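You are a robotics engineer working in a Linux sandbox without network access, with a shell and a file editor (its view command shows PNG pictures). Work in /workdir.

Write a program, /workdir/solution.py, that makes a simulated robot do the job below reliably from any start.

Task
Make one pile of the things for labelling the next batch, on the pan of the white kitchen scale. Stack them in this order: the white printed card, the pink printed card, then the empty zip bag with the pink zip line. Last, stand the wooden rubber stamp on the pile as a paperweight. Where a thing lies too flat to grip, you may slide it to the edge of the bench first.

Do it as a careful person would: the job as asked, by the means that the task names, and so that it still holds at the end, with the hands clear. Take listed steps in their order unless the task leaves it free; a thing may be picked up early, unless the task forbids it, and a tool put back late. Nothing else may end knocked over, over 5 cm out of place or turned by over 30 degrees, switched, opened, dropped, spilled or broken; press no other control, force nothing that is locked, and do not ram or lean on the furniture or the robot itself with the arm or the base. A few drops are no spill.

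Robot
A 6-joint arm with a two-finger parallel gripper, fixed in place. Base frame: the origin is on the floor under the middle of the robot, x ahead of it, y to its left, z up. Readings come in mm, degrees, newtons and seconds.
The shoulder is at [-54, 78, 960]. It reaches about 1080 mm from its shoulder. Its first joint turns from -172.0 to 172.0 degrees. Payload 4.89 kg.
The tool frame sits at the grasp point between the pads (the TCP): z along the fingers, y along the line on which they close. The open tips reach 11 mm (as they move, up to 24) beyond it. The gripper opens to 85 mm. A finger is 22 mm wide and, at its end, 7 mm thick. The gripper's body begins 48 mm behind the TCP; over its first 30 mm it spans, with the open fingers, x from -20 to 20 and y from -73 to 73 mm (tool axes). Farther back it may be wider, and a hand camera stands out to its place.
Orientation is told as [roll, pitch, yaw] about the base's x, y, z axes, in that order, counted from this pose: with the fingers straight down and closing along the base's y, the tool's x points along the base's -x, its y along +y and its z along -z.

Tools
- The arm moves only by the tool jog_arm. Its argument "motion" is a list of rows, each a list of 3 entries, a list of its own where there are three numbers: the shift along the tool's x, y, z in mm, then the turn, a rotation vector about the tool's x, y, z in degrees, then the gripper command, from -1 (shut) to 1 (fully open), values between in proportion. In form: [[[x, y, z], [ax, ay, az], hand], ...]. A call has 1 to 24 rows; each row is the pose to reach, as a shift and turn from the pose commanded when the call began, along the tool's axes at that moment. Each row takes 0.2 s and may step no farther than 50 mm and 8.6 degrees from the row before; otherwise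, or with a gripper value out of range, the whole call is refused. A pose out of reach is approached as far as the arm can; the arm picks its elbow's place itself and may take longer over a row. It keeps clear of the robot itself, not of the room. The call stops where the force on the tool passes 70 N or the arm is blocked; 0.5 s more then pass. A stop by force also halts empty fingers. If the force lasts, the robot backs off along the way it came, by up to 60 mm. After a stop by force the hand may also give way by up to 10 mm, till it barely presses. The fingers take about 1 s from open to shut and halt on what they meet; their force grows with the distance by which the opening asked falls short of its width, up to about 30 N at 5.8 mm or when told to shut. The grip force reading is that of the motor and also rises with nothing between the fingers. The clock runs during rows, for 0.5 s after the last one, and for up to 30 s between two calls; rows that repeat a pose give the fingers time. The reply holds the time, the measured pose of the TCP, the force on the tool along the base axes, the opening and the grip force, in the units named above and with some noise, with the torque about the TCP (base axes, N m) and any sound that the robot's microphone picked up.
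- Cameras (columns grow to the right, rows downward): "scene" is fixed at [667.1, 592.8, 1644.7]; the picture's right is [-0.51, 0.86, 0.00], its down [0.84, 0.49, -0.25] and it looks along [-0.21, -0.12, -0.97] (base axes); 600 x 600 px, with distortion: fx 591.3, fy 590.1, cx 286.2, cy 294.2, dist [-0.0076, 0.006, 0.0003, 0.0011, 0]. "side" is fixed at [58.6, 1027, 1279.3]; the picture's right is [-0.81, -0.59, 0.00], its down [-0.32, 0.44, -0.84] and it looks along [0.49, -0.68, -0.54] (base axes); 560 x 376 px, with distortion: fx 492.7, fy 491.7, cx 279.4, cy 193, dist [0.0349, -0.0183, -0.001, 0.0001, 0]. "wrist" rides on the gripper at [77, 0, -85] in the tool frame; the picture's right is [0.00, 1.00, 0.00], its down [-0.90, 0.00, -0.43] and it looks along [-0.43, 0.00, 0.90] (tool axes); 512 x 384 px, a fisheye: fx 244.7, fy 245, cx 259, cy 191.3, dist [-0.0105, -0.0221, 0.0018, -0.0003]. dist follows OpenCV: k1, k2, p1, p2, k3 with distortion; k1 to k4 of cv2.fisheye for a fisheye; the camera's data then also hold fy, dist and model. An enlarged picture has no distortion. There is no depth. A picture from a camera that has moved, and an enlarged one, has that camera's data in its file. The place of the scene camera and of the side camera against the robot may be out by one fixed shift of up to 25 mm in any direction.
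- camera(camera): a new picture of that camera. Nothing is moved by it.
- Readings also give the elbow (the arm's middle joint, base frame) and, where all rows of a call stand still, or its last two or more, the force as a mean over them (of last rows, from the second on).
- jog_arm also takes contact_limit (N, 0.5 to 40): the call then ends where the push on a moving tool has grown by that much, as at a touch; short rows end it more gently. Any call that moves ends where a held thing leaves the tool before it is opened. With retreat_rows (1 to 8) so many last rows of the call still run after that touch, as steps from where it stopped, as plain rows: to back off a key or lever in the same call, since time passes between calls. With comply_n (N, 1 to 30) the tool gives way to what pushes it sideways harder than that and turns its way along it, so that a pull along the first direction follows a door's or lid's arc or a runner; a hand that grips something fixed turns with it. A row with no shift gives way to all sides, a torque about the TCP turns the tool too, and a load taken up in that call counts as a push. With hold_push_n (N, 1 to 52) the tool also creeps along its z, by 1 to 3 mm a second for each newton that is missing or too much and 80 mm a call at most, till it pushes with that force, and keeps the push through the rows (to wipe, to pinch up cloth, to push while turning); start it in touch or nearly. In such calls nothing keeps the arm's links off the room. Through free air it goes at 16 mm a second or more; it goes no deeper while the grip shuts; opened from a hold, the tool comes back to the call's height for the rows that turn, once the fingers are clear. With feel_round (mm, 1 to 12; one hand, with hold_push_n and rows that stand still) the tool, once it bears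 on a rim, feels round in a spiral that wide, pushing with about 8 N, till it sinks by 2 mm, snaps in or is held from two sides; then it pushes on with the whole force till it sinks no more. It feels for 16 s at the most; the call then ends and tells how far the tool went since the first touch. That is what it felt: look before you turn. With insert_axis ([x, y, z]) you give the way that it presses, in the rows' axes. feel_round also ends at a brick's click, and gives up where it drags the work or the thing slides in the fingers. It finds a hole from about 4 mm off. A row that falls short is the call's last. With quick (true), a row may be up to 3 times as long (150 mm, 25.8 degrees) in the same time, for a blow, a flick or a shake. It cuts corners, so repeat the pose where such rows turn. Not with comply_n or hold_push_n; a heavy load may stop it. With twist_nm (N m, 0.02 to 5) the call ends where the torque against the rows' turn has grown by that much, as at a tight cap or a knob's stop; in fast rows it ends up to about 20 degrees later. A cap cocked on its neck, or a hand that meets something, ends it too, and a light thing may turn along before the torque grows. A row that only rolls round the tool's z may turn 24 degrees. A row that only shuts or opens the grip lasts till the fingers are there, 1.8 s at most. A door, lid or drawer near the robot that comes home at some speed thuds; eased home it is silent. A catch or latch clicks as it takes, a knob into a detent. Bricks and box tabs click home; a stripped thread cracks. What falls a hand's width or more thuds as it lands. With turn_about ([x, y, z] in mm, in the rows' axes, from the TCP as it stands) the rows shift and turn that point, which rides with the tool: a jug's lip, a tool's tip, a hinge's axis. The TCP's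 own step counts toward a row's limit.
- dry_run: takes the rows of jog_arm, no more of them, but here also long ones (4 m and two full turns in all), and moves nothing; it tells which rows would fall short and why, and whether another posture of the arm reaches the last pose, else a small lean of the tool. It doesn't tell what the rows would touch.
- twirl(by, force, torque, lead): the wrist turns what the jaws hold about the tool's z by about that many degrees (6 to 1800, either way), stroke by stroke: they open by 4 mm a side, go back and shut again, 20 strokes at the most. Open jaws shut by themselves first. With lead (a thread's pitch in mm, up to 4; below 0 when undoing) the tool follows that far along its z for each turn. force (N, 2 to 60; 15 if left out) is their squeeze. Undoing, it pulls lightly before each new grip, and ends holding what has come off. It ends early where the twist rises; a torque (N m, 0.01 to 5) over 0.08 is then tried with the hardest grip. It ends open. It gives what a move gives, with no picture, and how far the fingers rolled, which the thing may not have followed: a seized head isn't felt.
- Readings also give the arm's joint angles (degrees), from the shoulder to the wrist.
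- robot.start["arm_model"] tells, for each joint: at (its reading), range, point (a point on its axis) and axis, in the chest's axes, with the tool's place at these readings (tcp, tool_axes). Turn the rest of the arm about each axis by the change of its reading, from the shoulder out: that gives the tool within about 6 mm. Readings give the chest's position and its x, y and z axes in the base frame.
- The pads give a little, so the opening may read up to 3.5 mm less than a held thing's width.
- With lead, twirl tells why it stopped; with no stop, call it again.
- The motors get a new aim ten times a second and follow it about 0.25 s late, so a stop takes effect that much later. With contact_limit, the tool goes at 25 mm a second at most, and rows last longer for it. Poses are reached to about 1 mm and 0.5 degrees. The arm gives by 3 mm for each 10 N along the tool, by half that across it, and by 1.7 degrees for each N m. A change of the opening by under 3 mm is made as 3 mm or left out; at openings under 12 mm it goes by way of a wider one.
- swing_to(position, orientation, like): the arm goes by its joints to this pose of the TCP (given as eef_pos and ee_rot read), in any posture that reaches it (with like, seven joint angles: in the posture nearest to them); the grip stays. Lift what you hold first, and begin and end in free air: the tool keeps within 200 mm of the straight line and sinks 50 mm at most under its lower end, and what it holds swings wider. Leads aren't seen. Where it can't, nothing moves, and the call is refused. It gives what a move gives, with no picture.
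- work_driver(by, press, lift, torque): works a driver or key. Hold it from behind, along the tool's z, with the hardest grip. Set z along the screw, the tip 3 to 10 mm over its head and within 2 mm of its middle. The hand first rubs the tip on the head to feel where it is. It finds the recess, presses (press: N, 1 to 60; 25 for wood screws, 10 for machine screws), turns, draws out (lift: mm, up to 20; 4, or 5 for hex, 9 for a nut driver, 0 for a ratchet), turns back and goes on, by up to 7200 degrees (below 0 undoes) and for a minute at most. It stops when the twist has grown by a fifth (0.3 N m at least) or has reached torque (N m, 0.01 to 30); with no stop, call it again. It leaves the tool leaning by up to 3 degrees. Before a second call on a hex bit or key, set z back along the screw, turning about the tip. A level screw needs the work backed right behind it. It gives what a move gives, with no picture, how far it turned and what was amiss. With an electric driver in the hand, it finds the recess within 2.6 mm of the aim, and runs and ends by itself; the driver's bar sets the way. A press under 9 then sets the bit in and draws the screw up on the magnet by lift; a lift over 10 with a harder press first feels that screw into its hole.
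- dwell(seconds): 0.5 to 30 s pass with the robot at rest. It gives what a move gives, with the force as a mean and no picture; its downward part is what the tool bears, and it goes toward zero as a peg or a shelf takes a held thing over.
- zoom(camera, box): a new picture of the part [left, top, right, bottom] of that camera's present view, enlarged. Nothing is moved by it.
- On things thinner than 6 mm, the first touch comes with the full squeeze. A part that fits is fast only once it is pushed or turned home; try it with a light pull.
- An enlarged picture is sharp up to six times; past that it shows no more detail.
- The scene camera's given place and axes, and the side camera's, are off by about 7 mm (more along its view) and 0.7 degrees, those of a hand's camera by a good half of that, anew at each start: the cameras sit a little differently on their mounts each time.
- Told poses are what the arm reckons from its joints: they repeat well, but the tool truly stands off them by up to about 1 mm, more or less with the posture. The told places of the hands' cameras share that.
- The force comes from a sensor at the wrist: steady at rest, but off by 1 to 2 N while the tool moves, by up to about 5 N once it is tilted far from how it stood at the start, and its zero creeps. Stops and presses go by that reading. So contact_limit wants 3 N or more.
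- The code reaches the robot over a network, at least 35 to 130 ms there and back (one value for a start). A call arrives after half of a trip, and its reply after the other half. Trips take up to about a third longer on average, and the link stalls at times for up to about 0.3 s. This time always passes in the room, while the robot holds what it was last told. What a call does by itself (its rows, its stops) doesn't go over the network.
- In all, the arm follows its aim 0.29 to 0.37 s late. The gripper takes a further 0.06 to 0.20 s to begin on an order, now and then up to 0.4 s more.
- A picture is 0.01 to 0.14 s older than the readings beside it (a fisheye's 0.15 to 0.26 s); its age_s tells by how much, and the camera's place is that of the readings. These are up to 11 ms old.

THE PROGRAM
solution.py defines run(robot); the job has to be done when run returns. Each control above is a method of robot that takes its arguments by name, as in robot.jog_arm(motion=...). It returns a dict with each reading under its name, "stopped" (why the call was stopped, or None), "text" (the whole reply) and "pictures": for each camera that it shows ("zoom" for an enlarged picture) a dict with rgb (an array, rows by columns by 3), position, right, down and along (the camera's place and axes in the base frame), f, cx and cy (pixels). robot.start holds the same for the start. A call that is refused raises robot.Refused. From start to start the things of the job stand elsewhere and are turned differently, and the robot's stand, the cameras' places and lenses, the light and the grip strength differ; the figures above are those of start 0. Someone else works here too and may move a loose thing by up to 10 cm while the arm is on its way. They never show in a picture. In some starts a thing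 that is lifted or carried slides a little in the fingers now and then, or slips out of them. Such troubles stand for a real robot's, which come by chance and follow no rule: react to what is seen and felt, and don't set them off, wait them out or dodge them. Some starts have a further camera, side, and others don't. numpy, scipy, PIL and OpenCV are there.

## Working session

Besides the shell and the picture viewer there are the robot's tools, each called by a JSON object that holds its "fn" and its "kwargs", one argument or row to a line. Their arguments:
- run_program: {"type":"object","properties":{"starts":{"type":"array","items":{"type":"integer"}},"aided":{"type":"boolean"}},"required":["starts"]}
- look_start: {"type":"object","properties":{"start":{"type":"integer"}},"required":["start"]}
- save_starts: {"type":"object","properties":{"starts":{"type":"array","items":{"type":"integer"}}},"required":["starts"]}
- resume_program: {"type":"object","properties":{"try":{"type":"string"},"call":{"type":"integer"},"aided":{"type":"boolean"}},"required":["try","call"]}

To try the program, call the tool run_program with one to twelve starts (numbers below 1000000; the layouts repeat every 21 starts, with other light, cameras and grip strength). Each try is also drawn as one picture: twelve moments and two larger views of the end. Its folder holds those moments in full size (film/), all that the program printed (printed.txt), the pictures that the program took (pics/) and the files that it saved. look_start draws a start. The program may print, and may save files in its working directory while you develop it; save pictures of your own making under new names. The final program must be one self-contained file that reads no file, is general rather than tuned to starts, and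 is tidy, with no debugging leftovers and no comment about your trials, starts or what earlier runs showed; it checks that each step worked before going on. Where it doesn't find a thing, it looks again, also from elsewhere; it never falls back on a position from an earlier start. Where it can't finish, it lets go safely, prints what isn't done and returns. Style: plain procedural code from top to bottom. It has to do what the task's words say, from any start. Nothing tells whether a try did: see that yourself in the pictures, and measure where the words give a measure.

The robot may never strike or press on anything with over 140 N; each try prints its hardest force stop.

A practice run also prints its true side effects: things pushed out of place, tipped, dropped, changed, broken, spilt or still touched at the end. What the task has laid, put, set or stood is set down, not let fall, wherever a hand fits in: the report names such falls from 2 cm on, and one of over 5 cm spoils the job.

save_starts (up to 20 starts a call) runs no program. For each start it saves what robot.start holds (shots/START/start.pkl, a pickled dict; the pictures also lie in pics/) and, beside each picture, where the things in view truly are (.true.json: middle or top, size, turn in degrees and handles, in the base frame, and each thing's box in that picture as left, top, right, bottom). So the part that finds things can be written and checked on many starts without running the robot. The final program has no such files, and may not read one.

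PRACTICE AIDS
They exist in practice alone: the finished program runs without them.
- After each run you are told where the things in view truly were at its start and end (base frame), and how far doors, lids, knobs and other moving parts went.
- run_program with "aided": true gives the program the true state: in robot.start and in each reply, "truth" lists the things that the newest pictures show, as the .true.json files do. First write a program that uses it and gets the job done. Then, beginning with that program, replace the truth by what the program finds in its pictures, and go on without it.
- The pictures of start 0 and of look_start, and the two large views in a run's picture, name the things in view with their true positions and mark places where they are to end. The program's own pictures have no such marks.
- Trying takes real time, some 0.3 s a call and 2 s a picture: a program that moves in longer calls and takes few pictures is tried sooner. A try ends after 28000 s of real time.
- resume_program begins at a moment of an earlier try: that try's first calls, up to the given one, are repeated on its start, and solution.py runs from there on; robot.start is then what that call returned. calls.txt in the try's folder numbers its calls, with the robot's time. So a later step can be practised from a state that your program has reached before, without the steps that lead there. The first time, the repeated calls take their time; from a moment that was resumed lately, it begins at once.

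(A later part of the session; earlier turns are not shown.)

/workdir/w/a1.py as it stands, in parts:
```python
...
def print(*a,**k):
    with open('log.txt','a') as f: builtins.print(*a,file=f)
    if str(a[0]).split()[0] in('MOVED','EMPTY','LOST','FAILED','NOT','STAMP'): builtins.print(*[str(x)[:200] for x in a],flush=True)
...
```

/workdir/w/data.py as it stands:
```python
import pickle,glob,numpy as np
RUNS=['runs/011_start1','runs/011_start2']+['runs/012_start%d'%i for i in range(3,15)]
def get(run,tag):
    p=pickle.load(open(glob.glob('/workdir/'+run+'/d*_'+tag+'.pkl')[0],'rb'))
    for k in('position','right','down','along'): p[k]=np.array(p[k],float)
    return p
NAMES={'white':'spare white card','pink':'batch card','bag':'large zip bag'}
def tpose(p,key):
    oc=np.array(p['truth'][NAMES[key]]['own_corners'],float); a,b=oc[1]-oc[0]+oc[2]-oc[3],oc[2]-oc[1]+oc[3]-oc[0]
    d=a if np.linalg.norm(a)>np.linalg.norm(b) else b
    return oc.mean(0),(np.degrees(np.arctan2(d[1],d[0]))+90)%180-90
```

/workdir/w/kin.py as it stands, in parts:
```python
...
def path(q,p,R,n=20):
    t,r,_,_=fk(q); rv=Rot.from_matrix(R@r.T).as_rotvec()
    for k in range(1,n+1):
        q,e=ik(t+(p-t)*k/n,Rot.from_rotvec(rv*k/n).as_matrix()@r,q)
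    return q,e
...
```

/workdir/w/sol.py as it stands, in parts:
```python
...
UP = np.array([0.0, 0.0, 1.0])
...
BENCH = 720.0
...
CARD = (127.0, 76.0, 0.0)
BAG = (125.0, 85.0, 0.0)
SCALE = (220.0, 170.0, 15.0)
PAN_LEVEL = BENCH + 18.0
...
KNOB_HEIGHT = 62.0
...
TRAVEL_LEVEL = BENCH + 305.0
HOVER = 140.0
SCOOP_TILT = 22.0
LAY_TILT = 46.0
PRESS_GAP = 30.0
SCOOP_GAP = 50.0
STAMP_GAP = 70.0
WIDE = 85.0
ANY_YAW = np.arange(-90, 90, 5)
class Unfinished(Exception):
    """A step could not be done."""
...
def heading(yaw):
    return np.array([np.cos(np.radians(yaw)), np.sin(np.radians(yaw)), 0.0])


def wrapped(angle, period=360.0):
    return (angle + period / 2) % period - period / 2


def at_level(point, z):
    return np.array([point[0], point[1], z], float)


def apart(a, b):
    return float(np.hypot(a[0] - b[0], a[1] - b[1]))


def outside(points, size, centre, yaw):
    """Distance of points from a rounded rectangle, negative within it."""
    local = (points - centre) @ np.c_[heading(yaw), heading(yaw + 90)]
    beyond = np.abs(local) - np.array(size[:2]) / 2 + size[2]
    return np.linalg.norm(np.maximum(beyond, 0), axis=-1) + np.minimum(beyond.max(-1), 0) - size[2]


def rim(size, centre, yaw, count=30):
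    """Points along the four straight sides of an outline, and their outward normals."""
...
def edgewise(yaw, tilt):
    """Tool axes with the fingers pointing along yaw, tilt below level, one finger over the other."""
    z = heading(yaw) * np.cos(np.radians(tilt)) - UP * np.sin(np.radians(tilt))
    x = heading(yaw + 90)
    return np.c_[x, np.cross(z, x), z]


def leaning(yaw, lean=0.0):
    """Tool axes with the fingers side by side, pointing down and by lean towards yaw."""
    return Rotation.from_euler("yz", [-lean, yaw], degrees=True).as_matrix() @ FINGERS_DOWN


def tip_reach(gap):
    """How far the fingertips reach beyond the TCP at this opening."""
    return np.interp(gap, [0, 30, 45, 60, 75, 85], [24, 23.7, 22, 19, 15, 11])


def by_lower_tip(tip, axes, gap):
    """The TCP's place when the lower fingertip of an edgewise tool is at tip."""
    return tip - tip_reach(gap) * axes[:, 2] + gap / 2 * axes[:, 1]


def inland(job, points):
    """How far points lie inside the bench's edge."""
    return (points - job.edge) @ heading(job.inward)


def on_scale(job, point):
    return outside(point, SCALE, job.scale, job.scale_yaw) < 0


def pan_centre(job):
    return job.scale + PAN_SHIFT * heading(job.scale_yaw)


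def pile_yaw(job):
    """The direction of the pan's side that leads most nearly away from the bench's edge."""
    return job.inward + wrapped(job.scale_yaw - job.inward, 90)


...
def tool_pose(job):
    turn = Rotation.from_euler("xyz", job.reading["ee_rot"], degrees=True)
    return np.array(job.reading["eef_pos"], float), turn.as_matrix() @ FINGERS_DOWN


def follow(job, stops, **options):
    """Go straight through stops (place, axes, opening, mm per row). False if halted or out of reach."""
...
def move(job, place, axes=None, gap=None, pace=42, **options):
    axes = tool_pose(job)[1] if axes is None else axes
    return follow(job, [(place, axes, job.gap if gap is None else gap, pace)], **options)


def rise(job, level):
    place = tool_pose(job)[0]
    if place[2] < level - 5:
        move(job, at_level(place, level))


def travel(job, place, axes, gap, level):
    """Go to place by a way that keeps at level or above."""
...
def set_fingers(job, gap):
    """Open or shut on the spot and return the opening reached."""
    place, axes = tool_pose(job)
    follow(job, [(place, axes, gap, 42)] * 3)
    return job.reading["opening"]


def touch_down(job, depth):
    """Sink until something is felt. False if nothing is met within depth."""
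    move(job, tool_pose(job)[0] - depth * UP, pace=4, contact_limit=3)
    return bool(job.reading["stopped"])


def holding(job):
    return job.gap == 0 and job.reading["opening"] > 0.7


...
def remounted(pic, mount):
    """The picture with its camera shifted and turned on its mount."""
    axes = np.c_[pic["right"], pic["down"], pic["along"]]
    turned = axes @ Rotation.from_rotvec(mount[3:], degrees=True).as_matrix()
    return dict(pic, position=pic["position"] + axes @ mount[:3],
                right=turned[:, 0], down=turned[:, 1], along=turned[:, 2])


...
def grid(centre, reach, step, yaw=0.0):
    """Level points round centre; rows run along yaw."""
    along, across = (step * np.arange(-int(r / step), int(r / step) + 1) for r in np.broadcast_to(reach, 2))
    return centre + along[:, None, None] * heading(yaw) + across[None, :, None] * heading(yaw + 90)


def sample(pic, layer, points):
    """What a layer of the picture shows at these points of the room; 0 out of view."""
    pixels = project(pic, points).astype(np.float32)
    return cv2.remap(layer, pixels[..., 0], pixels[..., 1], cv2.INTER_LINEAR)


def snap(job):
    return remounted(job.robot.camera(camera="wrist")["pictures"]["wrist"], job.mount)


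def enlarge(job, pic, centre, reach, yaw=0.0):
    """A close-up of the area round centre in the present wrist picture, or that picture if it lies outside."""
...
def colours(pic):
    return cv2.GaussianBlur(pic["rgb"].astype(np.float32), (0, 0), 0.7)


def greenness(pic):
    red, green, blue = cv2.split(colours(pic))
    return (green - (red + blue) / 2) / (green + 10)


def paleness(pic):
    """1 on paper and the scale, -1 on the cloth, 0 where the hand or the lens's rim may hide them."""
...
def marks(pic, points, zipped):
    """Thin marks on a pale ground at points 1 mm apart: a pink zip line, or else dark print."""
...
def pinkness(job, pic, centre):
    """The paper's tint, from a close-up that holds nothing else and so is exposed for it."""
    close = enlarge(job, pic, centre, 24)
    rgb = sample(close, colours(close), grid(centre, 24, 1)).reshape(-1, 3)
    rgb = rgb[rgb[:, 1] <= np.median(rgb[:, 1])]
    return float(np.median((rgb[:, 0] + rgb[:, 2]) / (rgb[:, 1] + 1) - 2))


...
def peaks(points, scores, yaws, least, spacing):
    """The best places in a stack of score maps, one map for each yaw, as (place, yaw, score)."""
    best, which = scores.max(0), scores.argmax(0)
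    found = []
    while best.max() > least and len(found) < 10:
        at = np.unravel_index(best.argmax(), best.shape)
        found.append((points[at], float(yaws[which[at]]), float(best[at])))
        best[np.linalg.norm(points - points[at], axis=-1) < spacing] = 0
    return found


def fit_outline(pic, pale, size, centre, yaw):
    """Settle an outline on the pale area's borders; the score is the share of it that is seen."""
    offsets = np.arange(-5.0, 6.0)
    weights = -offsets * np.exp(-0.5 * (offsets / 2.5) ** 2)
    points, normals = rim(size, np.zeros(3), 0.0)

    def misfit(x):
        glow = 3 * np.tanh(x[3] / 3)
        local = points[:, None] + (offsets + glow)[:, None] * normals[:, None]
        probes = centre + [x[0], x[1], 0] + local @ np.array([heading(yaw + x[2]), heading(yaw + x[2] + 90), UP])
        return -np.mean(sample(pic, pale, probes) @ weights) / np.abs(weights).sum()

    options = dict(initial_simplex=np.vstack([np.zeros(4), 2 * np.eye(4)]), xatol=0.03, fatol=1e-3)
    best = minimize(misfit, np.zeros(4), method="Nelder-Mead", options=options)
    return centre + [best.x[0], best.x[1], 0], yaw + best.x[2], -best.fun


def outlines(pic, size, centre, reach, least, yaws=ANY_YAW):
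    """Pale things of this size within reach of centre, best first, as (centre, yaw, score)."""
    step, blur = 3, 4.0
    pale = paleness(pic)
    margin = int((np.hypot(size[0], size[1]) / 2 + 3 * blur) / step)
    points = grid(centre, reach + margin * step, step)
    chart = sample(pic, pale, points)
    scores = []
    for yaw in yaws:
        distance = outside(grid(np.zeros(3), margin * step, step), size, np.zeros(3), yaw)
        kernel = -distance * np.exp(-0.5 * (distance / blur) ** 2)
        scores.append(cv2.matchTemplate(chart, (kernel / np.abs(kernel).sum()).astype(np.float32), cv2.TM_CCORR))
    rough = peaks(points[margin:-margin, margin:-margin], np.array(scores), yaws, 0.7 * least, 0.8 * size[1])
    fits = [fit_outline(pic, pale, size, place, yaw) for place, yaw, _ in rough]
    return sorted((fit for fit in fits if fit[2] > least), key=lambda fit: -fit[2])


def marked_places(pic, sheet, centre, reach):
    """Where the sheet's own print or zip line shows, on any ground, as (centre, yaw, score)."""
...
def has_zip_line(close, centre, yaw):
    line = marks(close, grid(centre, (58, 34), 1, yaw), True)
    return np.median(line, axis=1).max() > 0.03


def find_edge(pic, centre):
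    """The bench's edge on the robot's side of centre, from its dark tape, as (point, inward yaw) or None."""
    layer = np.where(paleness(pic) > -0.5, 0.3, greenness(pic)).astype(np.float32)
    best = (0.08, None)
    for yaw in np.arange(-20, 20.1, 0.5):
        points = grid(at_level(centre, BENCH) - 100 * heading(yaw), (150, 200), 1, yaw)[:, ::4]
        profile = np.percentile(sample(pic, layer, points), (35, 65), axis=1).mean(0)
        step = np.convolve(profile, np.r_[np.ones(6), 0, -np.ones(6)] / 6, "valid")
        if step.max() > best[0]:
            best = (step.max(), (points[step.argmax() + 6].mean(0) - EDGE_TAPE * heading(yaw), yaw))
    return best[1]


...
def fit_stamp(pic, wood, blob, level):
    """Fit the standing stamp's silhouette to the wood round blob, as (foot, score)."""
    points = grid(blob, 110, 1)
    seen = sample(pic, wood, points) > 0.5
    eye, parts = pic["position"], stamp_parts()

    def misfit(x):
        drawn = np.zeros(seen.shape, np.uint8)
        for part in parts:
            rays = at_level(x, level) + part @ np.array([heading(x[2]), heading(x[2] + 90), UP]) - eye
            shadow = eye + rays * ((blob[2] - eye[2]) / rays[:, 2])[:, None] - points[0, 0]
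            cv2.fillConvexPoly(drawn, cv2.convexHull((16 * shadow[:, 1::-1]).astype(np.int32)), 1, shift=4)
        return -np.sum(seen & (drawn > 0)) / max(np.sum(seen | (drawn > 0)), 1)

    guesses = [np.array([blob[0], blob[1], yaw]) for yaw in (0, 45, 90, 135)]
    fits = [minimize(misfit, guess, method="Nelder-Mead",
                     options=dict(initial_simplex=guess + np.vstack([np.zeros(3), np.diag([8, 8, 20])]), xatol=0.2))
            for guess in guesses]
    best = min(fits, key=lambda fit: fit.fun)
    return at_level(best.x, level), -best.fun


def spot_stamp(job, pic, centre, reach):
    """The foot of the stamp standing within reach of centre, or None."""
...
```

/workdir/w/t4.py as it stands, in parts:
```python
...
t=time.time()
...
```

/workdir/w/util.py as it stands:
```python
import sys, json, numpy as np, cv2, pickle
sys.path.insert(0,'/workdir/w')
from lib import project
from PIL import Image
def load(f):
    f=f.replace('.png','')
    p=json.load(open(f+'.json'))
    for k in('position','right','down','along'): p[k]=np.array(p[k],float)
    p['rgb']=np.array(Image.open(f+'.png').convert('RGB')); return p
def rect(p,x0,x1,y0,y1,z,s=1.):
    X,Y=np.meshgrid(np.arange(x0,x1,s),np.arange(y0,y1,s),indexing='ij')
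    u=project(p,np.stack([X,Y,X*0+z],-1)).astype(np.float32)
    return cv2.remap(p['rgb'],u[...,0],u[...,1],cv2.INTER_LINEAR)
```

```bash
cd /workdir && python3 - <<'EOF'
s=open('w/sol.py').read()
s=s.replace("""    layer = np.where(paleness(pic) > -0.5, 0.3, greenness(pic)).astype(np.float32)
""","""    layer = np.where(paleness(pic) > -0.5, 0, greenness(pic) - 0.3).astype(np.float32)
""")
s=s.replace("""    fits = [fit_outline(pic, pale, size, place, yaw) for place, yaw, _ in rough]
    return sorted((fit for fit in fits if fit[2] > least), key=lambda fit: -fit[2])
""","""    found = []
    for fit in sorted((fit_outline(pic, pale, size, place, yaw) for place, yaw, _ in rough), key=lambda fit: -fit[2]):
        filled = np.mean(sample(pic, pale, grid(fit[0], np.array(size[:2]) / 2 - 4, 3, fit[1])) > -0.5)
        if fit[2] > least and filled > 0.85 and all(apart(fit[0], other[0]) > 40 for other in found):
            found.append(fit)
    return found
""")
s=s.replace("centre + [best.x[0], best.x[1], 0], yaw + best.x[2], -best.fun","centre + [best.x[0], best.x[1], 0], float(yaw + best.x[2]), -float(best.fun)")
s=s.replace("return at_level(best.x, level), -best.fun","return at_level(best.x, level), -float(best.fun)")
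open('w/sol.py','w').write(s)
EOF
python3 w/t4.py | head -13
cat > w/t5.py <<'EOF'
import sys,time,json; sys.path.insert(0,'w')
from data import *; from sol import *
from util import load
np.set_printoptions(precision=1,suppress=True,linewidth=250)
for i in range(40):
    p=load('shots/%d/pics/000_scene.png'%i); t=json.load(open('shots/%d/pics/000_scene.true.json'%i)); t=t['things'] if isinstance(t,dict) else t
    c=np.array([x['centre'] for x in t if x['name']=='spare white card'][0])
    mid=p['position']+p['along']*(BENCH-p['position'][2])/p['along'][2]
    t0=time.time(); f=outlines(p,CARD,mid,600,0.55)
    print(i,[((x[0]-c)[:2].astype(int).tolist(),round(x[2],2)) for x in f],'%.1f'%(time.time()-t0))
EOF
python3 w/t5.py
```

```text
1 edge -65.1 10.0 sheets [0.96, 0.95, 0.7, 0.41, 0.35] scale [(0.58, 1)] stamp [0.6 1. ]
2 edge -60.9 8.5 sheets [0.95, 0.94, 0.7, 0.39, 0.31] scale [(0.59, 0)] stamp [-0.7 -1. ]
3 edge 1.0 0.0 sheets [0.95, 0.95, 0.7, 0.4, 0.34] scale [(0.6, 1)] stamp None
4 edge -68.6 9.0 sheets [0.94, 0.94, 0.69, 0.39, 0.37] scale [(0.6, 1)] stamp [-1.4 -0.7]
5 edge -65.0 13.0 sheets [0.94, 0.94, 0.69, 0.35, 0.33] scale [(0.54, 0)] stamp [ 0.7 -0.5]
6 edge -66.1 10.0 sheets [0.96, 0.95, 0.7, 0.4, 0.32, 0.3] scale [(0.62, 2)] stamp [ 2.6 -2.8]
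7 edge -64.3 15.0 sheets [0.95, 0.95, 0.7, 0.39, 0.34] scale [(0.58, 0)] stamp [ 1.6 -1.7]
8 edge -62.7 9.0 sheets [0.93, 0.93, 0.68, 0.36, 0.36] scale [(0.57, 3)] stamp [-0.4 -5.4]
9 edge -63.6 9.0 sheets [0.92, 0.92, 0.67, 0.35, 0.33] scale [(0.54, 3)] stamp [1.  3.6]
10 edge -62.2 8.0 sheets [0.96, 0.95, 0.7, 0.39, 0.39, 0.35] scale [(0.66, 1)] stamp [-1.8 -0.3]
11 edge -64.4 9.5 sheets [0.96, 0.94, 0.69, 0.42, 0.36, 0.33] scale [(0.63, 0)] stamp [-0.  0.]
12 edge -70.6 9.0 sheets [0.95, 0.94, 0.7, 0.41, 0.34] scale [(0.56, 1)] stamp [-0.1 -2.2]
12.584551095962524
0 [([-5, 9], 0.96), ([-6, -93], 0.95), ([14, 137], 0.72)] 0.4
1 [([-14, 3], 0.98), ([-13, -98], 0.97), ([4, 131], 0.73), ([251, 134], 0.58)] 0.3
2 [([-6, 24], 0.98), ([-7, -75], 0.98), ([14, 139], 0.73)] 0.3
3 [([-12, 4], 0.97), ([-11, -97], 0.97), ([6, 130], 0.72)] 0.3
4 [([-6, -2], 0.97), ([-6, -104], 0.96), ([14, 114], 0.73)] 0.3
5 [([5, -95], 0.98), ([5, 5], 0.98), ([25, 132], 0.73)] 0.3
6 [([10, -1], 0.98), ([10, -103], 0.98), ([30, 116], 0.73)] 0.3
7 [([-12, -96], 0.98), ([-12, 4], 0.98), ([7, 120], 0.73)] 0.3
8 [([5, 13], 0.94), ([6, -89], 0.94), ([24, 141], 0.7), ([259, 163], 0.56)] 0.3
9 [([-2, 0], 0.99), ([-2, -100], 0.98), ([17, 117], 0.73)] 0.3
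10 [([-16, -99], 0.97), ([-17, 0], 0.97), ([1, 115], 0.72)] 0.3
11 [([0, -7], 0.96), ([0, -109], 0.96), ([20, 119], 0.72)] 0.3
12 [([15, -95], 0.96), ([16, 6], 0.96), ([36, 132], 0.72)] 0.3
13 [([6, -84], 0.93), ([6, 15], 0.92), ([25, 130], 0.69)] 0.3
14 [([-10, -109], 0.98), ([-9, -7], 0.98), ([11, 108], 0.73)] 0.3
15 [([-1, 4], 0.98), ([-2, -97], 0.98), ([18, 130], 0.73)] 0.3
16 [([3, -83], 0.96), ([2, 18], 0.96), ([22, 144], 0.72)] 0.3
17 [([14, -85], 0.98), ([14, 16], 0.98), ([34, 143], 0.73)] 0.3
18 [([26, -9], 0.96), ([25, -110], 0.96), ([47, 116], 0.72)] 0.4
19 [([5, -125], 0.98), ([5, -26], 0.98), ([25, 85], 0.73)] 0.2
20 [([13, -5], 0.99), ([13, -104], 0.99), ([32, 119], 0.74)] 0.3
21 [([-1, -2], 0.97), ([-2, -104], 0.97), ([18, 124], 0.72)] 0.3
22 [([0, -2], 0.99), ([0, -102], 0.99), ([20, 112], 0.73)] 0.3
23 [([-2, -3], 0.97), ([-3, -105], 0.97), ([17, 122], 0.73)] 0.3
24 [([0, 12], 0.96), ([0, -89], 0.96), ([18, 139], 0.72)] 0.3
25 [([14, 7], 0.98), ([13, -93], 0.98), ([33, 134], 0.73)] 0.3
26 [([-11, -102], 0.96), ([-11, -1], 0.95), ([9, 124], 0.72)] 0.3
27 [([10, 5], 0.98), ([9, -95], 0.98), ([29, 131], 0.73)] 0.3
28 [([1, 8], 0.98), ([0, -93], 0.98), ([22, 125], 0.74)] 0.3
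29 [([-8, 5], 0.98), ([-8, -97], 0.97), ([11, 133], 0.73)] 0.3
30 [([4, -19], 0.95), ([5, -120], 0.95), ([23, 95], 0.71)] 0.3
31 [([-14, 9], 0.95), ([-13, -93], 0.95), ([4, 136], 0.73)] 0.3
32 [([-4, -14], 0.92), ([-3, -115], 0.92), ([15, 102], 0.69)] 0.3
33 [([3, -119], 0.95), ([3, -18], 0.94), ([23, 107], 0.71)] 0.3
34 [([-5, -78], 0.95), ([-4, 23], 0.95), ([16, 150], 0.71)] 0.3
35 [([-16, -10], 0.95), ([-16, -111], 0.94), ([4, 105], 0.7)] 0.3
36 [([-12, -1], 0.96), ([-12, -102], 0.95), ([7, 123], 0.72)] 0.3
37 [([15, -7], 0.98), ([14, -108], 0.98), ([35, 118], 0.73)] 0.3
38 [([7, -90], 0.98), ([8, 11], 0.98), ([29, 128], 0.74)] 0.3
39 [([2, -98], 0.99), ([2, 3], 0.98), ([22, 118], 0.73)] 0.3
```

```bash
cd /workdir && python3 - <<'EOF'
import sys; sys.path.insert(0,'w')
from data import *; from sol import *
M=pickle.load(open('w/mounts.pkl','rb'))
ims=[]
for i in (0,5):
    pic=remounted(get(RUNS[i],'survey'),M[i+1]); c=np.array(pic['truth']['spare white card']['centre'])
    layer = np.where(paleness(pic) > -0.5, 0, greenness(pic) - 0.3).astype(np.float32)
    P=grid(at_level(c,BENCH)-100*heading(0),(150,200),1)
    l=np.clip(sample(pic,layer,P)*400+160,0,255).astype(np.uint8)
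    ims.append(np.hstack([sample(pic,pic['rgb'],P),np.dstack([l]*3)]))
cv2.imwrite('w/m.png',np.vstack(ims)[...,::-1])
EOF
```

```text
(no output)
```

View /workdir/w/m.png

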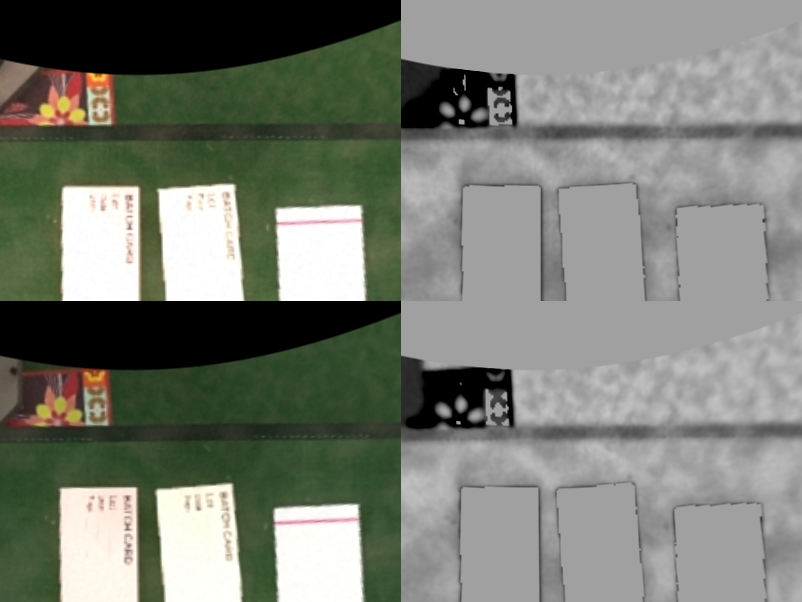

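```bash
cd /workdir && python3 - <<'EOF'
s=open('w/sol.py').read()
s=s.replace("greenness(pic) - 0.3).astype","np.clip(greenness(pic) - 0.3, -0.2, 0)).astype")
s=s.replace("profile = np.percentile(sample(pic, layer, points), (35, 65), axis=1).mean(0)","profile = sample(pic, layer, points).mean(1)")
s=s.replace("best = (0.08, None)","best = (0.06, None)")
s+='''

# ---------------------------------------------------------------- getting to know the bench


def look_down(job, place, height, yaw, gap, level=0.0):
    """A wrist picture with the camera straight over place and the tool at height over the bench."""
    axes = leaning(yaw)
    travel(job, at_level(place, BENCH + height) - 77 * axes[:, 0], axes, gap, level)
    return snap(job)


def viewpoints(job):
    """Places to look for the sheets from: where the scene camera sees cards, then an arc round the robot."""
    pic = job.robot.camera(camera="scene")["pictures"]["scene"]
    middle = pic["position"] + pic["along"] * (BENCH - pic["position"][2]) / pic["along"][2]
    cards = [centre for centre, _, _ in outlines(pic, CARD, middle, 600, 0.65)]
    return ([np.mean(cards, axis=0)] if cards else []) + [650 * heading(yaw) for yaw in (60, 40, 20, 0, -25)]


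def spot_sheets(pic, place):
    """The outlines of the two cards and the bag, or None unless all three are seen."""
    cards, bags = (outlines(pic, size, at_level(place, BENCH + 1), 330, 0.8) for size in (CARD, BAG))
    return cards[:2] + bags[:1] if len(cards) >= 2 and bags else None


def solve_mount(tracks):
    """The shift and turn of the wrist camera that make all sightings of each sheet agree."""
    def resighted(pic, points, mount):
        true = remounted(pic, mount)
        rays = (points - pic["position"]) @ np.c_[pic["right"], pic["down"], pic["along"]]
        rays = rays @ np.array([true["right"], true["down"], true["along"]])
        return true["position"] + rays * ((points[:, 2] - true["position"][2]) / rays[:, 2])[:, None]

    def residuals(mount):
        errors = [mount[:3] / 3.0, mount[3:] / 0.4]
        for track in tracks:
            seen = np.array([resighted(pic, points, mount) for pic, points in track])
            errors.append(np.ravel(seen - seen.mean(0)) / 0.5)
        return np.concatenate(errors)

    return least_squares(residuals, np.zeros(6), loss="soft_l1").x


def calibrate(job, pics, seen):
    """Set the camera's mount from pictures of the same outlines. False if one of them moved meanwhile."""
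    tracks = []
    for size, (centre, yaw, _) in zip((CARD, CARD, BAG), seen):
        fits = [(pic, outlines(pic, size, centre, 21, 0.75, yaw + np.arange(-5, 6, 5))) for pic in pics]
        tracks.append([(pic, fit[0][0] + np.outer([-25, 25], heading(fit[0][1]))) for pic, fit in fits if fit])
    if sum(len(track) == len(pics) for track in tracks) < 2:
        return False
    job.mount = solve_mount([track for track in tracks if track])
    return True


def learn_sheets(job, pic, seen):
    """Tell the sheets apart and keep their marks. False if the picture leaves any doubt."""
    sheets = []
    for size, (centre, yaw, _) in zip((CARD, CARD, BAG), seen):
        fits = outlines(pic, size, centre, 21, 0.75, yaw + np.arange(-5, 6, 5))
        if not fits:
            return False
        centre, yaw, _ = fits[0]
        close = enlarge(job, pic, centre, (68, 48), yaw)
        zipped = size == BAG
        if has_zip_line(close, centre, yaw) != zipped:
            return False
        pattern = marks(close, grid(centre, np.array(size[:2]) / 2 - 3, 1, yaw), zipped)
        tint = None if zipped else pinkness(job, pic, centre)
        sheets.append(SimpleNamespace(size=size, zipped=zipped, centre=centre, yaw=yaw, marks=pattern, tint=tint))
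    white, pink = sorted(sheets[:2], key=lambda card: card.tint)
    job.sheets = [white, pink, sheets[2]]
    for sheet, name in zip(job.sheets, ("white card", "pink card", "zip bag")):
        sheet.name = name
    return pink.tint - white.tint > 0.04


def spot_scale(job, pic, centre, reach, least, yaws=ANY_YAW):
    """Update the scale's place from the picture. False if it isn't seen."""
    fits = outlines(pic, SCALE, at_level(centre, PAN_LEVEL), reach, least, yaws)
    if fits:
        job.scale = fits[0][0]
        job.scale_yaw += wrapped(fits[0][1] - job.scale_yaw, 180)
    return bool(fits)


def track_scale(job, pic):
    """Follow the scale, which may have been moved a little, in a picture that shows only part of it."""
    return spot_scale(job, pic, job.scale, 120, 0.33, job.scale_yaw + np.arange(-40, 41, 4))


def learn_scale(job, overview):
    """Find the scale and the end at which it has its display."""
    places = [overview["position"] + 300 * heading(job.inward + turn) for turn in (0, -45, 45)]
    if spot_scale(job, overview, overview["position"], 450, 0.4):
        places.insert(0, job.scale - 40 * heading(job.inward))
    for place in places:
        pic = look_down(job, place, TRAVEL_LEVEL - BENCH, job.inward, WIDE, TRAVEL_LEVEL)
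        if spot_scale(job, pic, place, 300, 0.8):
            dark = 1 - sample(pic, paleness(pic), grid(job.scale, (100, 72), 2, job.scale_yaw))
            shade = sample(pic, colours(pic)[..., 1], grid(job.scale, (100, 72), 2, job.scale_yaw))
            if shade[:15].std() < shade[-15:].std():
                job.scale_yaw += 180
            return
    raise Unfinished("the scale was not found")


def survey(job):
    """Find the sheets, the bench's edge, the scale and the stamp, and set the wrist camera right."""
    height = TRAVEL_LEVEL - BENCH
    rise(job, TRAVEL_LEVEL)
    for place in viewpoints(job):
        for _ in range(3):
            job.mount = np.zeros(6)
            overview = look_down(job, place, height, 0, WIDE, TRAVEL_LEVEL)
            seen = spot_sheets(overview, place)
            if seen is None:
                break
            place = np.mean([centre for centre, _, _ in seen], axis=0)
            if apart(place, overview["position"]) > 100:
                continue
            turned = look_down(job, place + [0, 45, 0], HOVER + 30, -90, WIDE)
            low = look_down(job, place - [30, 0, 0], HOVER + 10, 0, WIDE)
            if not (calibrate(job, [overview, turned, low], seen) and learn_sheets(job, remounted(low, job.mount), seen)):
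                continue
            overview = remounted(overview, job.mount)
            edge = find_edge(overview, place)
            if edge is not None:
                job.edge, job.inward = edge
                learn_scale(job, overview)
                job.stamp = spot_stamp(job, overview, place, 650)
                return
    raise Unfinished("the two cards, the bag and the bench's edge were not all found")


# ---------------------------------------------------------------- sheets


def is_sheet(job, pic, sheet, centre, yaw):
    """Whether the thing at centre is this very sheet."""
    if sheet.zipped:
        return has_zip_line(enlarge(job, pic, centre, (68, 48), yaw), centre, yaw)
    tint = pinkness(job, pic, centre)
    return sheet is min(job.sheets[:2], key=lambda card: abs(card.tint - tint))


def spot_sheet(job, pic, sheet, place):
    """Update the sheet's place from the picture: by its outline on the cloth, else by its marks."""
    place = at_level(place, (PAN_LEVEL if on_scale(job, place) else BENCH) + 1)
    for centre, yaw, _ in outlines(pic, sheet.size, at_level(place, BENCH + 1), 120, 0.8):
        if apart(centre, sheet.centre) < 10 or is_sheet(job, pic, sheet, centre, yaw):
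            sheet.centre, sheet.yaw = centre, yaw
            return True
    for centre, yaw, _ in sorted(marked_places(enlarge(job, pic, place, 110), sheet, place, 70),
                                 key=lambda fit: apart(fit[0], place)):
        if sheet.zipped or is_sheet(job, pic, sheet, centre, yaw):
            sheet.centre, sheet.yaw = centre, yaw
            return True
    return False


def sight_sheet(job, sheet):
    """Look at the sheet from close above where it is thought to be."""
    place = sheet.centre
    gap = WIDE if on_scale(job, place) else PRESS_GAP
    pic = look_down(job, place + 22 * heading(job.inward + 90), HOVER + 10, job.inward - 90, gap, BENCH + HOVER)
    if on_scale(job, place):
        track_scale(job, pic)
    return spot_sheet(job, pic, sheet, place)


def search_sheet(job, sheet):
    """Look for a lost sheet from high up: where it was, at the scale, and along the bench's edge."""
    shore = sheet.centre - (inland(job, sheet.centre) - 120) * heading(job.inward)
    along = heading(job.inward + 90)
    for place in (sheet.centre, (shore + job.scale) / 2, job.scale, shore + 150 * along, shore - 200 * along):
        pic = look_down(job, place - 30 * heading(job.inward), TRAVEL_LEVEL - BENCH, job.inward, WIDE, TRAVEL_LEVEL)
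        track_scale(job, pic)
        pale = [centre for centre, _, _ in outlines(pic, sheet.size, at_level(place, BENCH + 1), 240, 0.3)]
        if any(spot_sheet(job, pic, sheet, centre) for centre in pale + [place, pan_centre(job)]):
            return
    raise Unfinished(f"the {sheet.name} was not found")


def overhang(sheet):
    """How far a sheet is slid out: the limp bag would hang down if it went as far as a card."""
    return 28.0 if sheet.zipped else 36.0


def at_edge(job, sheet):
    out = sheet.size[0] / 2 - inland(job, sheet.centre)
    return abs(out - overhang(sheet)) < 5 and abs(wrapped(sheet.yaw - job.inward, 180)) < 6


def way_to_edge(job, sheet):
    """Poses (centre, yaw) by which the sheet reaches the edge end on, as clear of other things as can be."""
    others = [(other.size, other.centre, other.yaw) for other in job.sheets if other is not sheet]
    others.append((SCALE, job.scale, job.scale_yaw))
    if job.stamp is not None:
        others.append(((150.0, 150.0, 75.0), job.stamp, 0.0))
    inward, along = heading(job.inward), heading(job.inward + 90)
    square = sheet.yaw + wrapped(job.inward - sheet.yaw, 180)
    out = (sheet.size[0] / 2 - overhang(sheet) - inland(job, sheet.centre)) * inward

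    def cost(way):
        poses = [(sheet.centre, sheet.yaw)] + way
        crowding = 0.0
        for (start, start_yaw), (end, end_yaw) in zip(poses, poses[1:]):
            length = apart(start, end) + abs(end_yaw - start_yaw)
            for part in np.linspace(0.125, 1, 8):
                points = rim(sheet.size, start + part * (end - start), start_yaw + part * (end_yaw - start_yaw), 8)[0]
                crowding += length * (0.02 + sum(max(0, 6 - outside(points, *other).min()) for other in others))
        return crowding

    ways = [[(sheet.centre + out, square)]]
    for aside in np.arange(-160, 161, 10):
        lane = sheet.centre + aside * along
        ways += [[(lane, yaw), (lane + out, square)] for yaw in (sheet.yaw, square)]
    return min(ways, key=cost)


def drag(job, sheet, way):
    """Press the sheet with both fingertips and move it through the poses of way."""
    yaw = job.inward + wrapped(sheet.yaw - job.inward, 180)
    lead = 0 if on_scale(job, sheet.centre) else 10
    press = sheet.centre + lead * heading(yaw) + tip_reach(PRESS_GAP) * UP
    axes = edgewise(yaw, 90)
    follow(job, [(press + 50 * UP, axes, PRESS_GAP, 42), (press + 10 * UP, axes, PRESS_GAP, 20)])
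    if touch_down(job, 20):
        pic = snap(job)
        level = tool_pose(job)[0][2]
        shown = sample(pic, paleness(pic), grid(sheet.centre + 24 * heading(yaw + 90), (55, 7), 2, yaw))
        if np.mean(shown > -0.5) > 0.9:
            turned = [(centre, yaw + goal - sheet.yaw) for centre, goal in way]
            follow(job, [(at_level(centre + lead * heading(goal), level), edgewise(goal, 90), PRESS_GAP, 9)
                         for centre, goal in turned], hold_push_n=5)
            sheet.centre, sheet.yaw = way[-1]
    move(job, tool_pose(job)[0] + 20 * UP, pace=12)


def scoop(job, sheet):
    """Take the overhanging end by its faces. Returns how deep it lies in the fingers, or None."""
    inward = heading(job.inward)
    end = sheet.centre - sheet.size[0] / 2 * heading(job.inward + wrapped(sheet.yaw - job.inward, 180))
    out = -inland(job, end)
    brink = at_level(end + out * inward, BENCH)
    axes = edgewise(job.inward, SCOOP_TILT)

    def place(short, height):
        return by_lower_tip(brink - short * inward + height * UP, axes, SCOOP_GAP)

    follow(job, [(place(out + 16, 45), axes, SCOOP_GAP, 42), (place(out + 16, -23), axes, SCOOP_GAP, 25),
                 (place(12, -23), axes, SCOOP_GAP, 15)])
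    move(job, place(3, -23), pace=5, contact_limit=4)
    short = (place(0, 0) - tool_pose(job)[0]) @ inward + (3 if job.reading["stopped"] else 0)
    follow(job, [(place(short, -23), axes, SCOOP_GAP, 6), (place(short, 1), axes, SCOOP_GAP, 6)])
    set_fingers(job, 0)
    if holding(job):
        return out - short + (-1 if sheet.zipped else 2)
    follow(job, [(place(short, 1), axes, SCOOP_GAP, 42), (place(out + 16, -10), axes, SCOOP_GAP, 15)])
    return None


def lay(job, sheet, depth):
    """Carry the held sheet to the pan, set its far end down and lower the rest after it."""
    free = sheet.size[0] - depth
    layer = job.sheets.index(sheet)
    skid = -3 if sheet.zipped else 6 if layer else 12

    def swing(angle, slack=0.0):
        """Where the fingertips hold the sheet at angle over its far end."""
        forward = heading(pile_yaw(job))
        far = pan_centre(job) + (sheet.size[0] / 2 - skid) * forward + 1.5 * layer * UP
        return far - (free * np.cos(np.radians(angle)) + slack) * forward + free * np.sin(np.radians(angle)) * UP

    def stop(tip, gap, pace):
        axes = edgewise(pile_yaw(job), LAY_TILT)
        return by_lower_tip(tip, axes, gap), axes, gap, pace

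    first, last = (84, 22) if sheet.zipped else (54, 34)
    place, axes = tool_pose(job)
    inward = heading(job.inward)
    clear = 135 if sheet.zipped else 90
    way = [(place + 50 * UP + 10 * inward, axes, 0, 15), (place + clear * UP + 60 * inward, axes, 0, 20)]
    for _ in range(3):
        aimed = pan_centre(job)
        if not (follow(job, way + [stop(swing(first) + 23 * UP, 0, 25)]) and holding(job)):
            return False
        if not track_scale(job, snap(job)):
            move(job, tool_pose(job)[0] + 100 * UP, pace=25)
            if not track_scale(job, snap(job)):
                return False
        if apart(aimed, pan_centre(job)) < 8:
            break
        way = []
    arc = [stop(swing(angle), 0, 14) for angle in np.linspace(first, last, 12 if sheet.zipped else 6)]
    if not follow(job, [stop(swing(first) + 5 * UP, 0, 12)] + arc):
        return False
    release = []
    for part in np.linspace(1 / 7, 1, 7):
        tip = swing(last + part * (5.5 - last), 4 * part if sheet.zipped else 0)
        release.append(stop(tip, 60 * part, 42))
    back = -heading(pile_yaw(job))
    follow(job, release + [stop(tip + 45 * back, 60, 6), stop(tip + 55 * back + 40 * UP, 60, 20)])
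    sheet.centre, sheet.yaw = pan_centre(job) + UP, pile_yaw(job)
    return True


def pile_sheet(job, sheet):
    """Look at the sheet and take the next step with it, till it lies in the middle of the pan."""
    for _ in range(14):
        expected = sheet.centre
        if not sight_sheet(job, sheet):
            search_sheet(job, sheet)
        elif apart(sheet.centre, expected) > 40:
            continue
        elif on_scale(job, sheet.centre):
            if apart(sheet.centre, pan_centre(job)) < 18:
                return
            drag(job, sheet, [(pan_centre(job) + UP, sheet.yaw + wrapped(pile_yaw(job) - sheet.yaw, 90))])
        elif not at_edge(job, sheet):
            drag(job, sheet, way_to_edge(job, sheet))
        else:
            depth = scoop(job, sheet)
            if depth is not None and not lay(job, sheet, depth):
                let_go(job)
    raise Unfinished(f"the {sheet.name} could not be laid on the pan")


# ---------------------------------------------------------------- stamp


def search_stamp(job):
    """Look for the stamp from high up, along the bench."""
    shore = job.scale - (inland(job, job.scale) - 90) * heading(job.inward)
    for aside in (-150, -350, 100, 300):
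        place = shore + aside * heading(job.inward + 90)
        pic = look_down(job, place, TRAVEL_LEVEL - BENCH, job.inward, WIDE, TRAVEL_LEVEL)
        job.stamp = spot_stamp(job, pic, place, 450)
        if job.stamp is not None:
            return
    raise Unfinished("the stamp was not found standing")


def sight_stamp(job, axes, distance):
    """Look at the stamp from distance back along the line on which the fingers will come to its knob."""
    pic = snap(job)
    if apart(job.stamp, job.scale) < 200:
        track_scale(job, pic)
    job.stamp = spot_stamp(job, pic, job.stamp, 200)
    return job.stamp is not None


def over_knob(job, axes, distance):
    return job.stamp + KNOB_HEIGHT * UP - distance * axes[:, 2]


def take_stamp(job, axes):
    """Close in on the knob, looking again on the way, and grip it."""
    for _ in range(3):
        expected = job.stamp
        move(job, over_knob(job, axes, 55), axes, STAMP_GAP, 30)
        if not sight_stamp(job, axes, 55):
            return False
        if apart(job.stamp, expected) < 8:
            move(job, over_knob(job, axes, 45))
            if not move(job, over_knob(job, axes, 0), pace=5, contact_limit=5):
                break
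            if 26 < set_fingers(job, 0) < 35:
                return True
            set_fingers(job, STAMP_GAP)
            break
    move(job, tool_pose(job)[0] - 60 * axes[:, 2], pace=20)
    return False


def stand_stamp(job, axes):
    """Carry the held stamp along the bench and then in to the pile, set it down by feel and let go."""
    inward = heading(job.inward)
    lifted = at_level(tool_pose(job)[0], PAN_LEVEL + KNOB_HEIGHT + 27)
    goal = at_level(pan_centre(job), lifted[2])
    corner = goal - max((goal - lifted) @ inward, 0) * inward
    if not (follow(job, [(lifted, axes, 0, 12), (corner, axes, 0, 25), (goal, axes, 0, 25)]) and holding(job)):
        return False
    if not track_scale(job, snap(job)):
        return False
    if not (move(job, at_level(pan_centre(job), lifted[2]), pace=25) and touch_down(job, 45) and holding(job)):
        return False
    set_fingers(job, STAMP_GAP)
    move(job, tool_pose(job)[0] - 60 * axes[:, 2], pace=15)
    job.stamp = pan_centre(job)
    return True


def weigh_down(job):
    """Look at the stamp and take the next step with it, till it stands in the middle of the pile."""
    axes = leaning(job.inward, 20)
    for _ in range(8):
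        if job.stamp is None:
            search_stamp(job)
        view = over_knob(job, axes, 130)
        if apart(view, tool_pose(job)[0]) > 120:
            shore = tool_pose(job)[0]
            shore = shore - max((shore - view) @ heading(job.inward), 0) * heading(job.inward)
            travel(job, at_level(shore, max(view[2], shore[2])), axes, WIDE, view[2])
        move(job, view, axes, WIDE)
        if not sight_stamp(job, axes, 130):
            continue
        if on_scale(job, job.stamp) and apart(job.stamp, pan_centre(job)) < 12:
            return
        if take_stamp(job, axes) and not stand_stamp(job, axes):
            let_go(job)
    raise Unfinished("the stamp could not be stood on the pile")


# ---------------------------------------------------------------- the job


def let_go(job):
    """Set down whatever is still held, open the fingers and draw back."""
    if holding(job):
        touch_down(job, max(tool_pose(job)[0][2] - BENCH - 25, 0))
    if job.gap == 0:
        set_fingers(job, STAMP_GAP)
        place, axes = tool_pose(job)
        move(job, place - 50 * axes[:, 2], pace=12)
    rise(job, BENCH + HOVER)


def run(robot):
    job = SimpleNamespace(robot=robot, reading=robot.start, gap=WIDE, mount=np.zeros(6), edge=None, inward=0.0,
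                          scale=None, scale_yaw=0.0, sheets=[], stamp=None)
    to_do = ["white card", "pink card", "zip bag", "stamp"]
    try:
        survey(job)
        for sheet in job.sheets:
            pile_sheet(job, sheet)
            to_do.remove(sheet.name)
        weigh_down(job)
        print("Done: the white card, the pink card and the zip bag lie on the pan, under the stamp.")
    except (Unfinished, robot.Refused) as trouble:
        let_go(job)
        print(f"Stopped: {trouble}. Not on the pile: {', '.join(to_do)}.")
'''
open('w/sol.py','w').write(s)
EOF
cat > w/dev.py <<'EOF'


# ======================= DEV TAIL =======================
import builtins, time as _time, traceback
np.set_printoptions(precision=1, suppress=True, linewidth=200)
_T = {}; _N = [0]; _J = [None]
def LOG(*a):
    with open('log.txt', 'a') as f: builtins.print(*a, file=f)
def _note(r):
    t = r.get('truth')
    if not t: return
    for x in (t['things'] if isinstance(t, dict) else t):
        if 'cracker' in x['name']: continue
        key = 'centre' if 'centre' in x else 'top' if 'top' in x else None
        old = _T.get(x['name'])
        if old and key and np.linalg.norm(np.array(old[key]) - x[key]) > 2.5:
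            LOG('        * true', x['name'], old[key], '->', x[key], x.get('yaw', ''), x.get('tilt', ''), x.get('lies_open', ''), x.get('top_z', ''))
        _T[x['name']] = x
class _Spy:
    def __init__(s, robot): s.r = robot; s.start = robot.start; s.Refused = robot.Refused; _note(robot.start)
    def __getattr__(s, name):
        def call(**kw):
            r = getattr(s.r, name)(**kw); _N[0] += 1
            if name == 'jog_arm':
                LOG('   #%d t%.1f' % (_N[0], r['time']), 'p', r['eef_pos'], 'r', r['ee_rot'], 'F', r['force'], 'o', r['opening'], r['finger_force'], len(kw['motion']), {k: v for k, v in kw.items() if k != 'motion'} or '', (r['stopped'] or '')[:90], r.get('sound') or '')
                if r['stopped'] and 'contact_limit' not in kw: builtins.print('STOP', r['stopped'][:150])
            else: LOG('   #%d' % _N[0], name, kw)
            _note(r); return r
        return call
def _short(v):
    if isinstance(v, float): return round(v, 2)
    if isinstance(v, np.ndarray): return np.round(v, 1).tolist() if v.size < 8 else '..'
    if isinstance(v, (list, tuple)): return [_short(x) for x in v]
    if isinstance(v, SimpleNamespace): return (v.name, _short(v.centre), _short(float(v.yaw))) if hasattr(v, 'name') else '_'
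    if isinstance(v, dict): return '_'
    if isinstance(v, np.generic): return _short(v.item())
    return v
def _wrap(name, loud=False):
    f = globals()[name]
    def g(*a, **k):
        if a and isinstance(a[0], SimpleNamespace) and hasattr(a[0], 'robot'): _J[0] = a[0]
        if loud: LOG('>>', name, *[_short(x) for x in a[1:]])
        t = _time.process_time(); r = f(*a, **k)
        LOG(' ', name, *[_short(x) for x in a if isinstance(x, SimpleNamespace) and hasattr(x, 'name')], '=', _short(r), '(%.1fs)' % (_time.process_time() - t))
        if name in ('track_scale', 'learn_scale'): LOG('    scale', _short(a[0].scale), _short(a[0].scale_yaw))
        if name == 'calibrate': LOG('    mount', np.round(a[0].mount, 2).tolist())
        if name in ('search_sheet', 'let_go'): builtins.print('EVENT', name, _short(a[1:]))
        return r
    globals()[name] = g
for _n in 'outlines marked_places pinkness has_zip_line find_edge fit_stamp spot_stamp calibrate learn_sheets track_scale learn_scale spot_sheet is_sheet way_to_edge'.split(): _wrap(_n)
for _n in 'sight_sheet search_sheet drag scoop lay search_stamp take_stamp stand_stamp let_go'.split(): _wrap(_n, True)
_run = run
def run(robot):
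    _run(_Spy(robot))
EOF
python3 w/t4.py | head -12 | cut -c1-30; cat w/sol.py w/dev.py > solution.py
```

```text
1 edge 0.0 0.5 sheets [0.96, 0
2 edge 0.0 0.0 sheets [0.95, 0
3 edge 1.0 0.0 sheets [0.95, 0
4 edge -1.0 0.0 sheets [0.94, 
5 edge 2.0 0.0 sheets [0.94, 0
6 edge -1.0 0.5 sheets [0.96, 
7 edge 0.0 0.0 sheets [0.95, 0
8 edge 2.0 -0.5 sheets [0.93, 
9 edge 0.0 0.5 sheets [0.92, 0
10 edge 1.0 0.0 sheets [0.96, 
11 edge 1.0 0.0 sheets [0.96, 
12 edge 0.0 0.0 sheets [0.95, 
```

{"fn": "run_program", "kwargs": {
  "starts": [15,16],
  "aided": false
}}

```text
start 15: the program crashed; ended at 78 s after 49 calls; force stops 0; side effects: batch card is still touched; picture: runs/013_start15/film.png
truly, at the start (base frame, mm): spare white card middle [490.0, 610.0, 722.0], its own corners [[429.0, 568.0, 720.0], [556.0, 577.0, 720.0], [551.0, 652.0, 720.0], [424.0, 643.0, 720.0]], 100% lying open; kitchen scale pan top [773.0, 445.0, 738.0], turned -90.0 degrees; batch card middle [490.0, 510.0, 722.0], its own corners [[427.0, 472.0, 720.0], [553.0, 472.0, 720.0], [553.0, 548.0, 720.0], [427.0, 548.0, 720.0]], 100% lying open; large zip bag middle [508.0, 730.0, 721.0], its own corners [[574.0, 690.0, 721.0], [571.0, 775.0, 721.0], [446.0, 770.0, 720.0], [449.0, 685.0, 720.0]], 100% lying open; rubber stamp middle [410.0, 277.0, 759.0], turned -36.0 degrees; mixed cracker bag middle [682.0, 138.0, 908.0], turned -110.0 degrees; mixed cracker bag middle [674.0, 131.0, 851.0], turned -123.0 degrees; mixed cracker bag middle [663.0, 71.0, 886.0], turned -76.0 degrees; mixed cracker bag middle [692.0, 107.0, 860.0], turned -78.0 degrees; mixed cracker bag middle [724.0, 137.0, 914.0], turned -171.0 degrees; kitchen scale tare button middle [669.0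, 390.0, 739.0], slid to -0.0 (shut 0.0, open 2.0); mixed cracker bag middle [750.0, 182.0, 887.0], turned -167.0 degrees; mixed cracker bag middle [729.0, 174.0, 827.0], turned -142.0 degrees; mixed cracker bag middle [720.0, 79.0, 908.0], turned -90.0 degrees; mixed cracker bag middle [697.0, 153.0, 770.0], turned -136.0 degrees; mixed cracker bag middle [671.0, 98.0, 770.0], turned -97.0 degrees
truly, at the end (base frame, mm): spare white card middle [773.0, 446.0, 740.0], its own corners [[710.0, 407.0, 738.0], [837.0, 408.0, 738.0], [836.0, 484.0, 738.0], [709.0, 483.0, 738.0]], 100% lying open; kitchen scale pan top [773.0, 445.0, 738.0], turned -90.0 degrees; batch card middle [401.0, 509.0, 736.0], its own corners [[341.0, 471.0, 754.0], [463.0, 472.0, 720.0], [462.0, 548.0, 720.0], [340.0, 546.0, 754.0]], 100% lying open; large zip bag middle [508.0, 730.0, 721.0], its own corners [[574.0, 690.0, 721.0], [571.0, 775.0, 721.0], [446.0, 770.0, 720.0], [449.0, 685.0, 720.0]], 100% lying open; rubber stamp middle [410.0, 277.0, 759.0], turned -36.0 degrees; kitchen scale tare button middle [669.0, 390.0, 739.0], slid to -0.0 (shut 0.0, open 2.0); spoon middle [755.0, 570.0, 729.0], turned 178.0 degrees; kitchen scale middle [755.0, 445.0, 729.0], turned -90.0 degrees; sealer timer dial middle [673.0, 795.0, 743.0], turned to -85.7 degrees (shut -120.0, open 120.0)
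truly, parts that move: kitchen scale tare button slides from 0 (shut) to 2 (open) mm: -0 at the start, -0 to -0 on the way, -0 at the end; sealer timer dial turns from -120 (shut) to 120 (open) degrees: -85.7 at the start, -85.7 to -85.7 on the way, -85.7 at the end; sealer arm turns from -22 (shut) to 0 (open) degrees: -22 at the start, -22 to -22 on the way, -22 at the end
Traceback (most recent call last):
  File "solution.py", line 918, in run
    _run(_Spy(robot))
    ~~~~^^^^^^^^^^^^^
  File "solution.py", line 858, in run
    pile_sheet(job, sheet)
    ~~~~~~~~~~^^^^^^^^^^^^
  File "solution.py", line 746, in pile_sheet
    if depth is not None and not lay(job, sheet, depth):
                                 ~~~^^^^^^^^^^^^^^^^^^^
  File "solution.py", line 907, in g
    t = _time.process_time(); r = f(*a, **k)
                                  ~^^^^^^^^^
  File "solution.py", line 688, in lay
    layer = job.sheets.index(sheet)
ValueError: The truth value of an array with more than one element is ambiguous. Use a.any() or a.all()

start 16: the program crashed; ended at 75 s after 49 calls; force stops 0; side effects: batch card is still touched; picture: runs/013_start16/film.png
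truly, at the start (base frame, mm): spare white card middle [440.0, 660.0, 722.0], its own corners [[379.0, 618.0, 720.0], [506.0, 627.0, 720.0], [501.0, 702.0, 720.0], [374.0, 693.0, 720.0]], 100% lying open; kitchen scale pan top [723.0, 495.0, 738.0], turned -90.0 degrees; batch card middle [440.0, 560.0, 722.0], its own corners [[377.0, 522.0, 720.0], [503.0, 522.0, 720.0], [503.0, 598.0, 720.0], [377.0, 598.0, 720.0]], 100% lying open; large zip bag middle [458.0, 780.0, 721.0], its own corners [[524.0, 740.0, 721.0], [521.0, 825.0, 721.0], [396.0, 820.0, 720.0], [399.0, 735.0, 720.0]], 100% lying open; rubber stamp middle [357.0, 113.0, 759.0], turned 151.0 degrees
truly, at the end (base frame, mm): spare white card middle [724.0, 495.0, 740.0], its own corners [[660.0, 457.0, 738.0], [787.0, 457.0, 738.0], [787.0, 533.0, 738.0], [660.0, 533.0, 738.0]], 100% lying open; kitchen scale pan top [723.0, 495.0, 738.0], turned -90.0 degrees; batch card middle [352.0, 559.0, 736.0], its own corners [[292.0, 521.0, 755.0], [414.0, 521.0, 720.0], [414.0, 597.0, 720.0], [292.0, 597.0, 755.0]], 100% lying open; large zip bag middle [458.0, 780.0, 721.0], its own corners [[524.0, 740.0, 721.0], [521.0, 825.0, 721.0], [396.0, 820.0, 720.0], [399.0, 735.0, 720.0]], 100% lying open; rubber stamp middle [357.0, 113.0, 759.0], turned 151.0 degrees; kitchen scale tare button middle [619.0, 440.0, 739.0], slid to -0.0 (shut 0.0, open 2.0); spoon middle [705.0, 620.0, 729.0], turned 178.0 degrees; kitchen scale middle [705.0, 495.0, 729.0], turned -90.0 degrees; sealer timer dial middle [623.0, 845.0, 743.0], turned to -85.7 degrees (shut -120.0, open 120.0)
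truly, parts that move: sealer arm turns from -22 (shut) to 0 (open) degrees: -22 at the start, -22 to -22 on the way, -22 at the end; kitchen scale tare button slides from 0 (shut) to 2 (open) mm: -0 at the start, -0 to -0 on the way, -0 at the end; sealer timer dial turns from -120 (shut) to 120 (open) degrees: -85.7 at the start, -85.7 to -85.7 on the way, -85.7 at the end
Traceback (most recent call last):
  File "solution.py", line 918, in run
    _run(_Spy(robot))
    ~~~~^^^^^^^^^^^^^
  File "solution.py", line 858, in run
    pile_sheet(job, sheet)
    ~~~~~~~~~~^^^^^^^^^^^^
  File "solution.py", line 746, in pile_sheet
    if depth is not None and not lay(job, sheet, depth):
                                 ~~~^^^^^^^^^^^^^^^^^^^
  File "solution.py", line 907, in g
    t = _time.process_time(); r = f(*a, **k)
                                  ~^^^^^^^^^
  File "solution.py", line 688, in lay
    layer = job.sheets.index(sheet)
ValueError: The truth value of an array with more than one element is ambiguous. Use a.any() or a.all()
```

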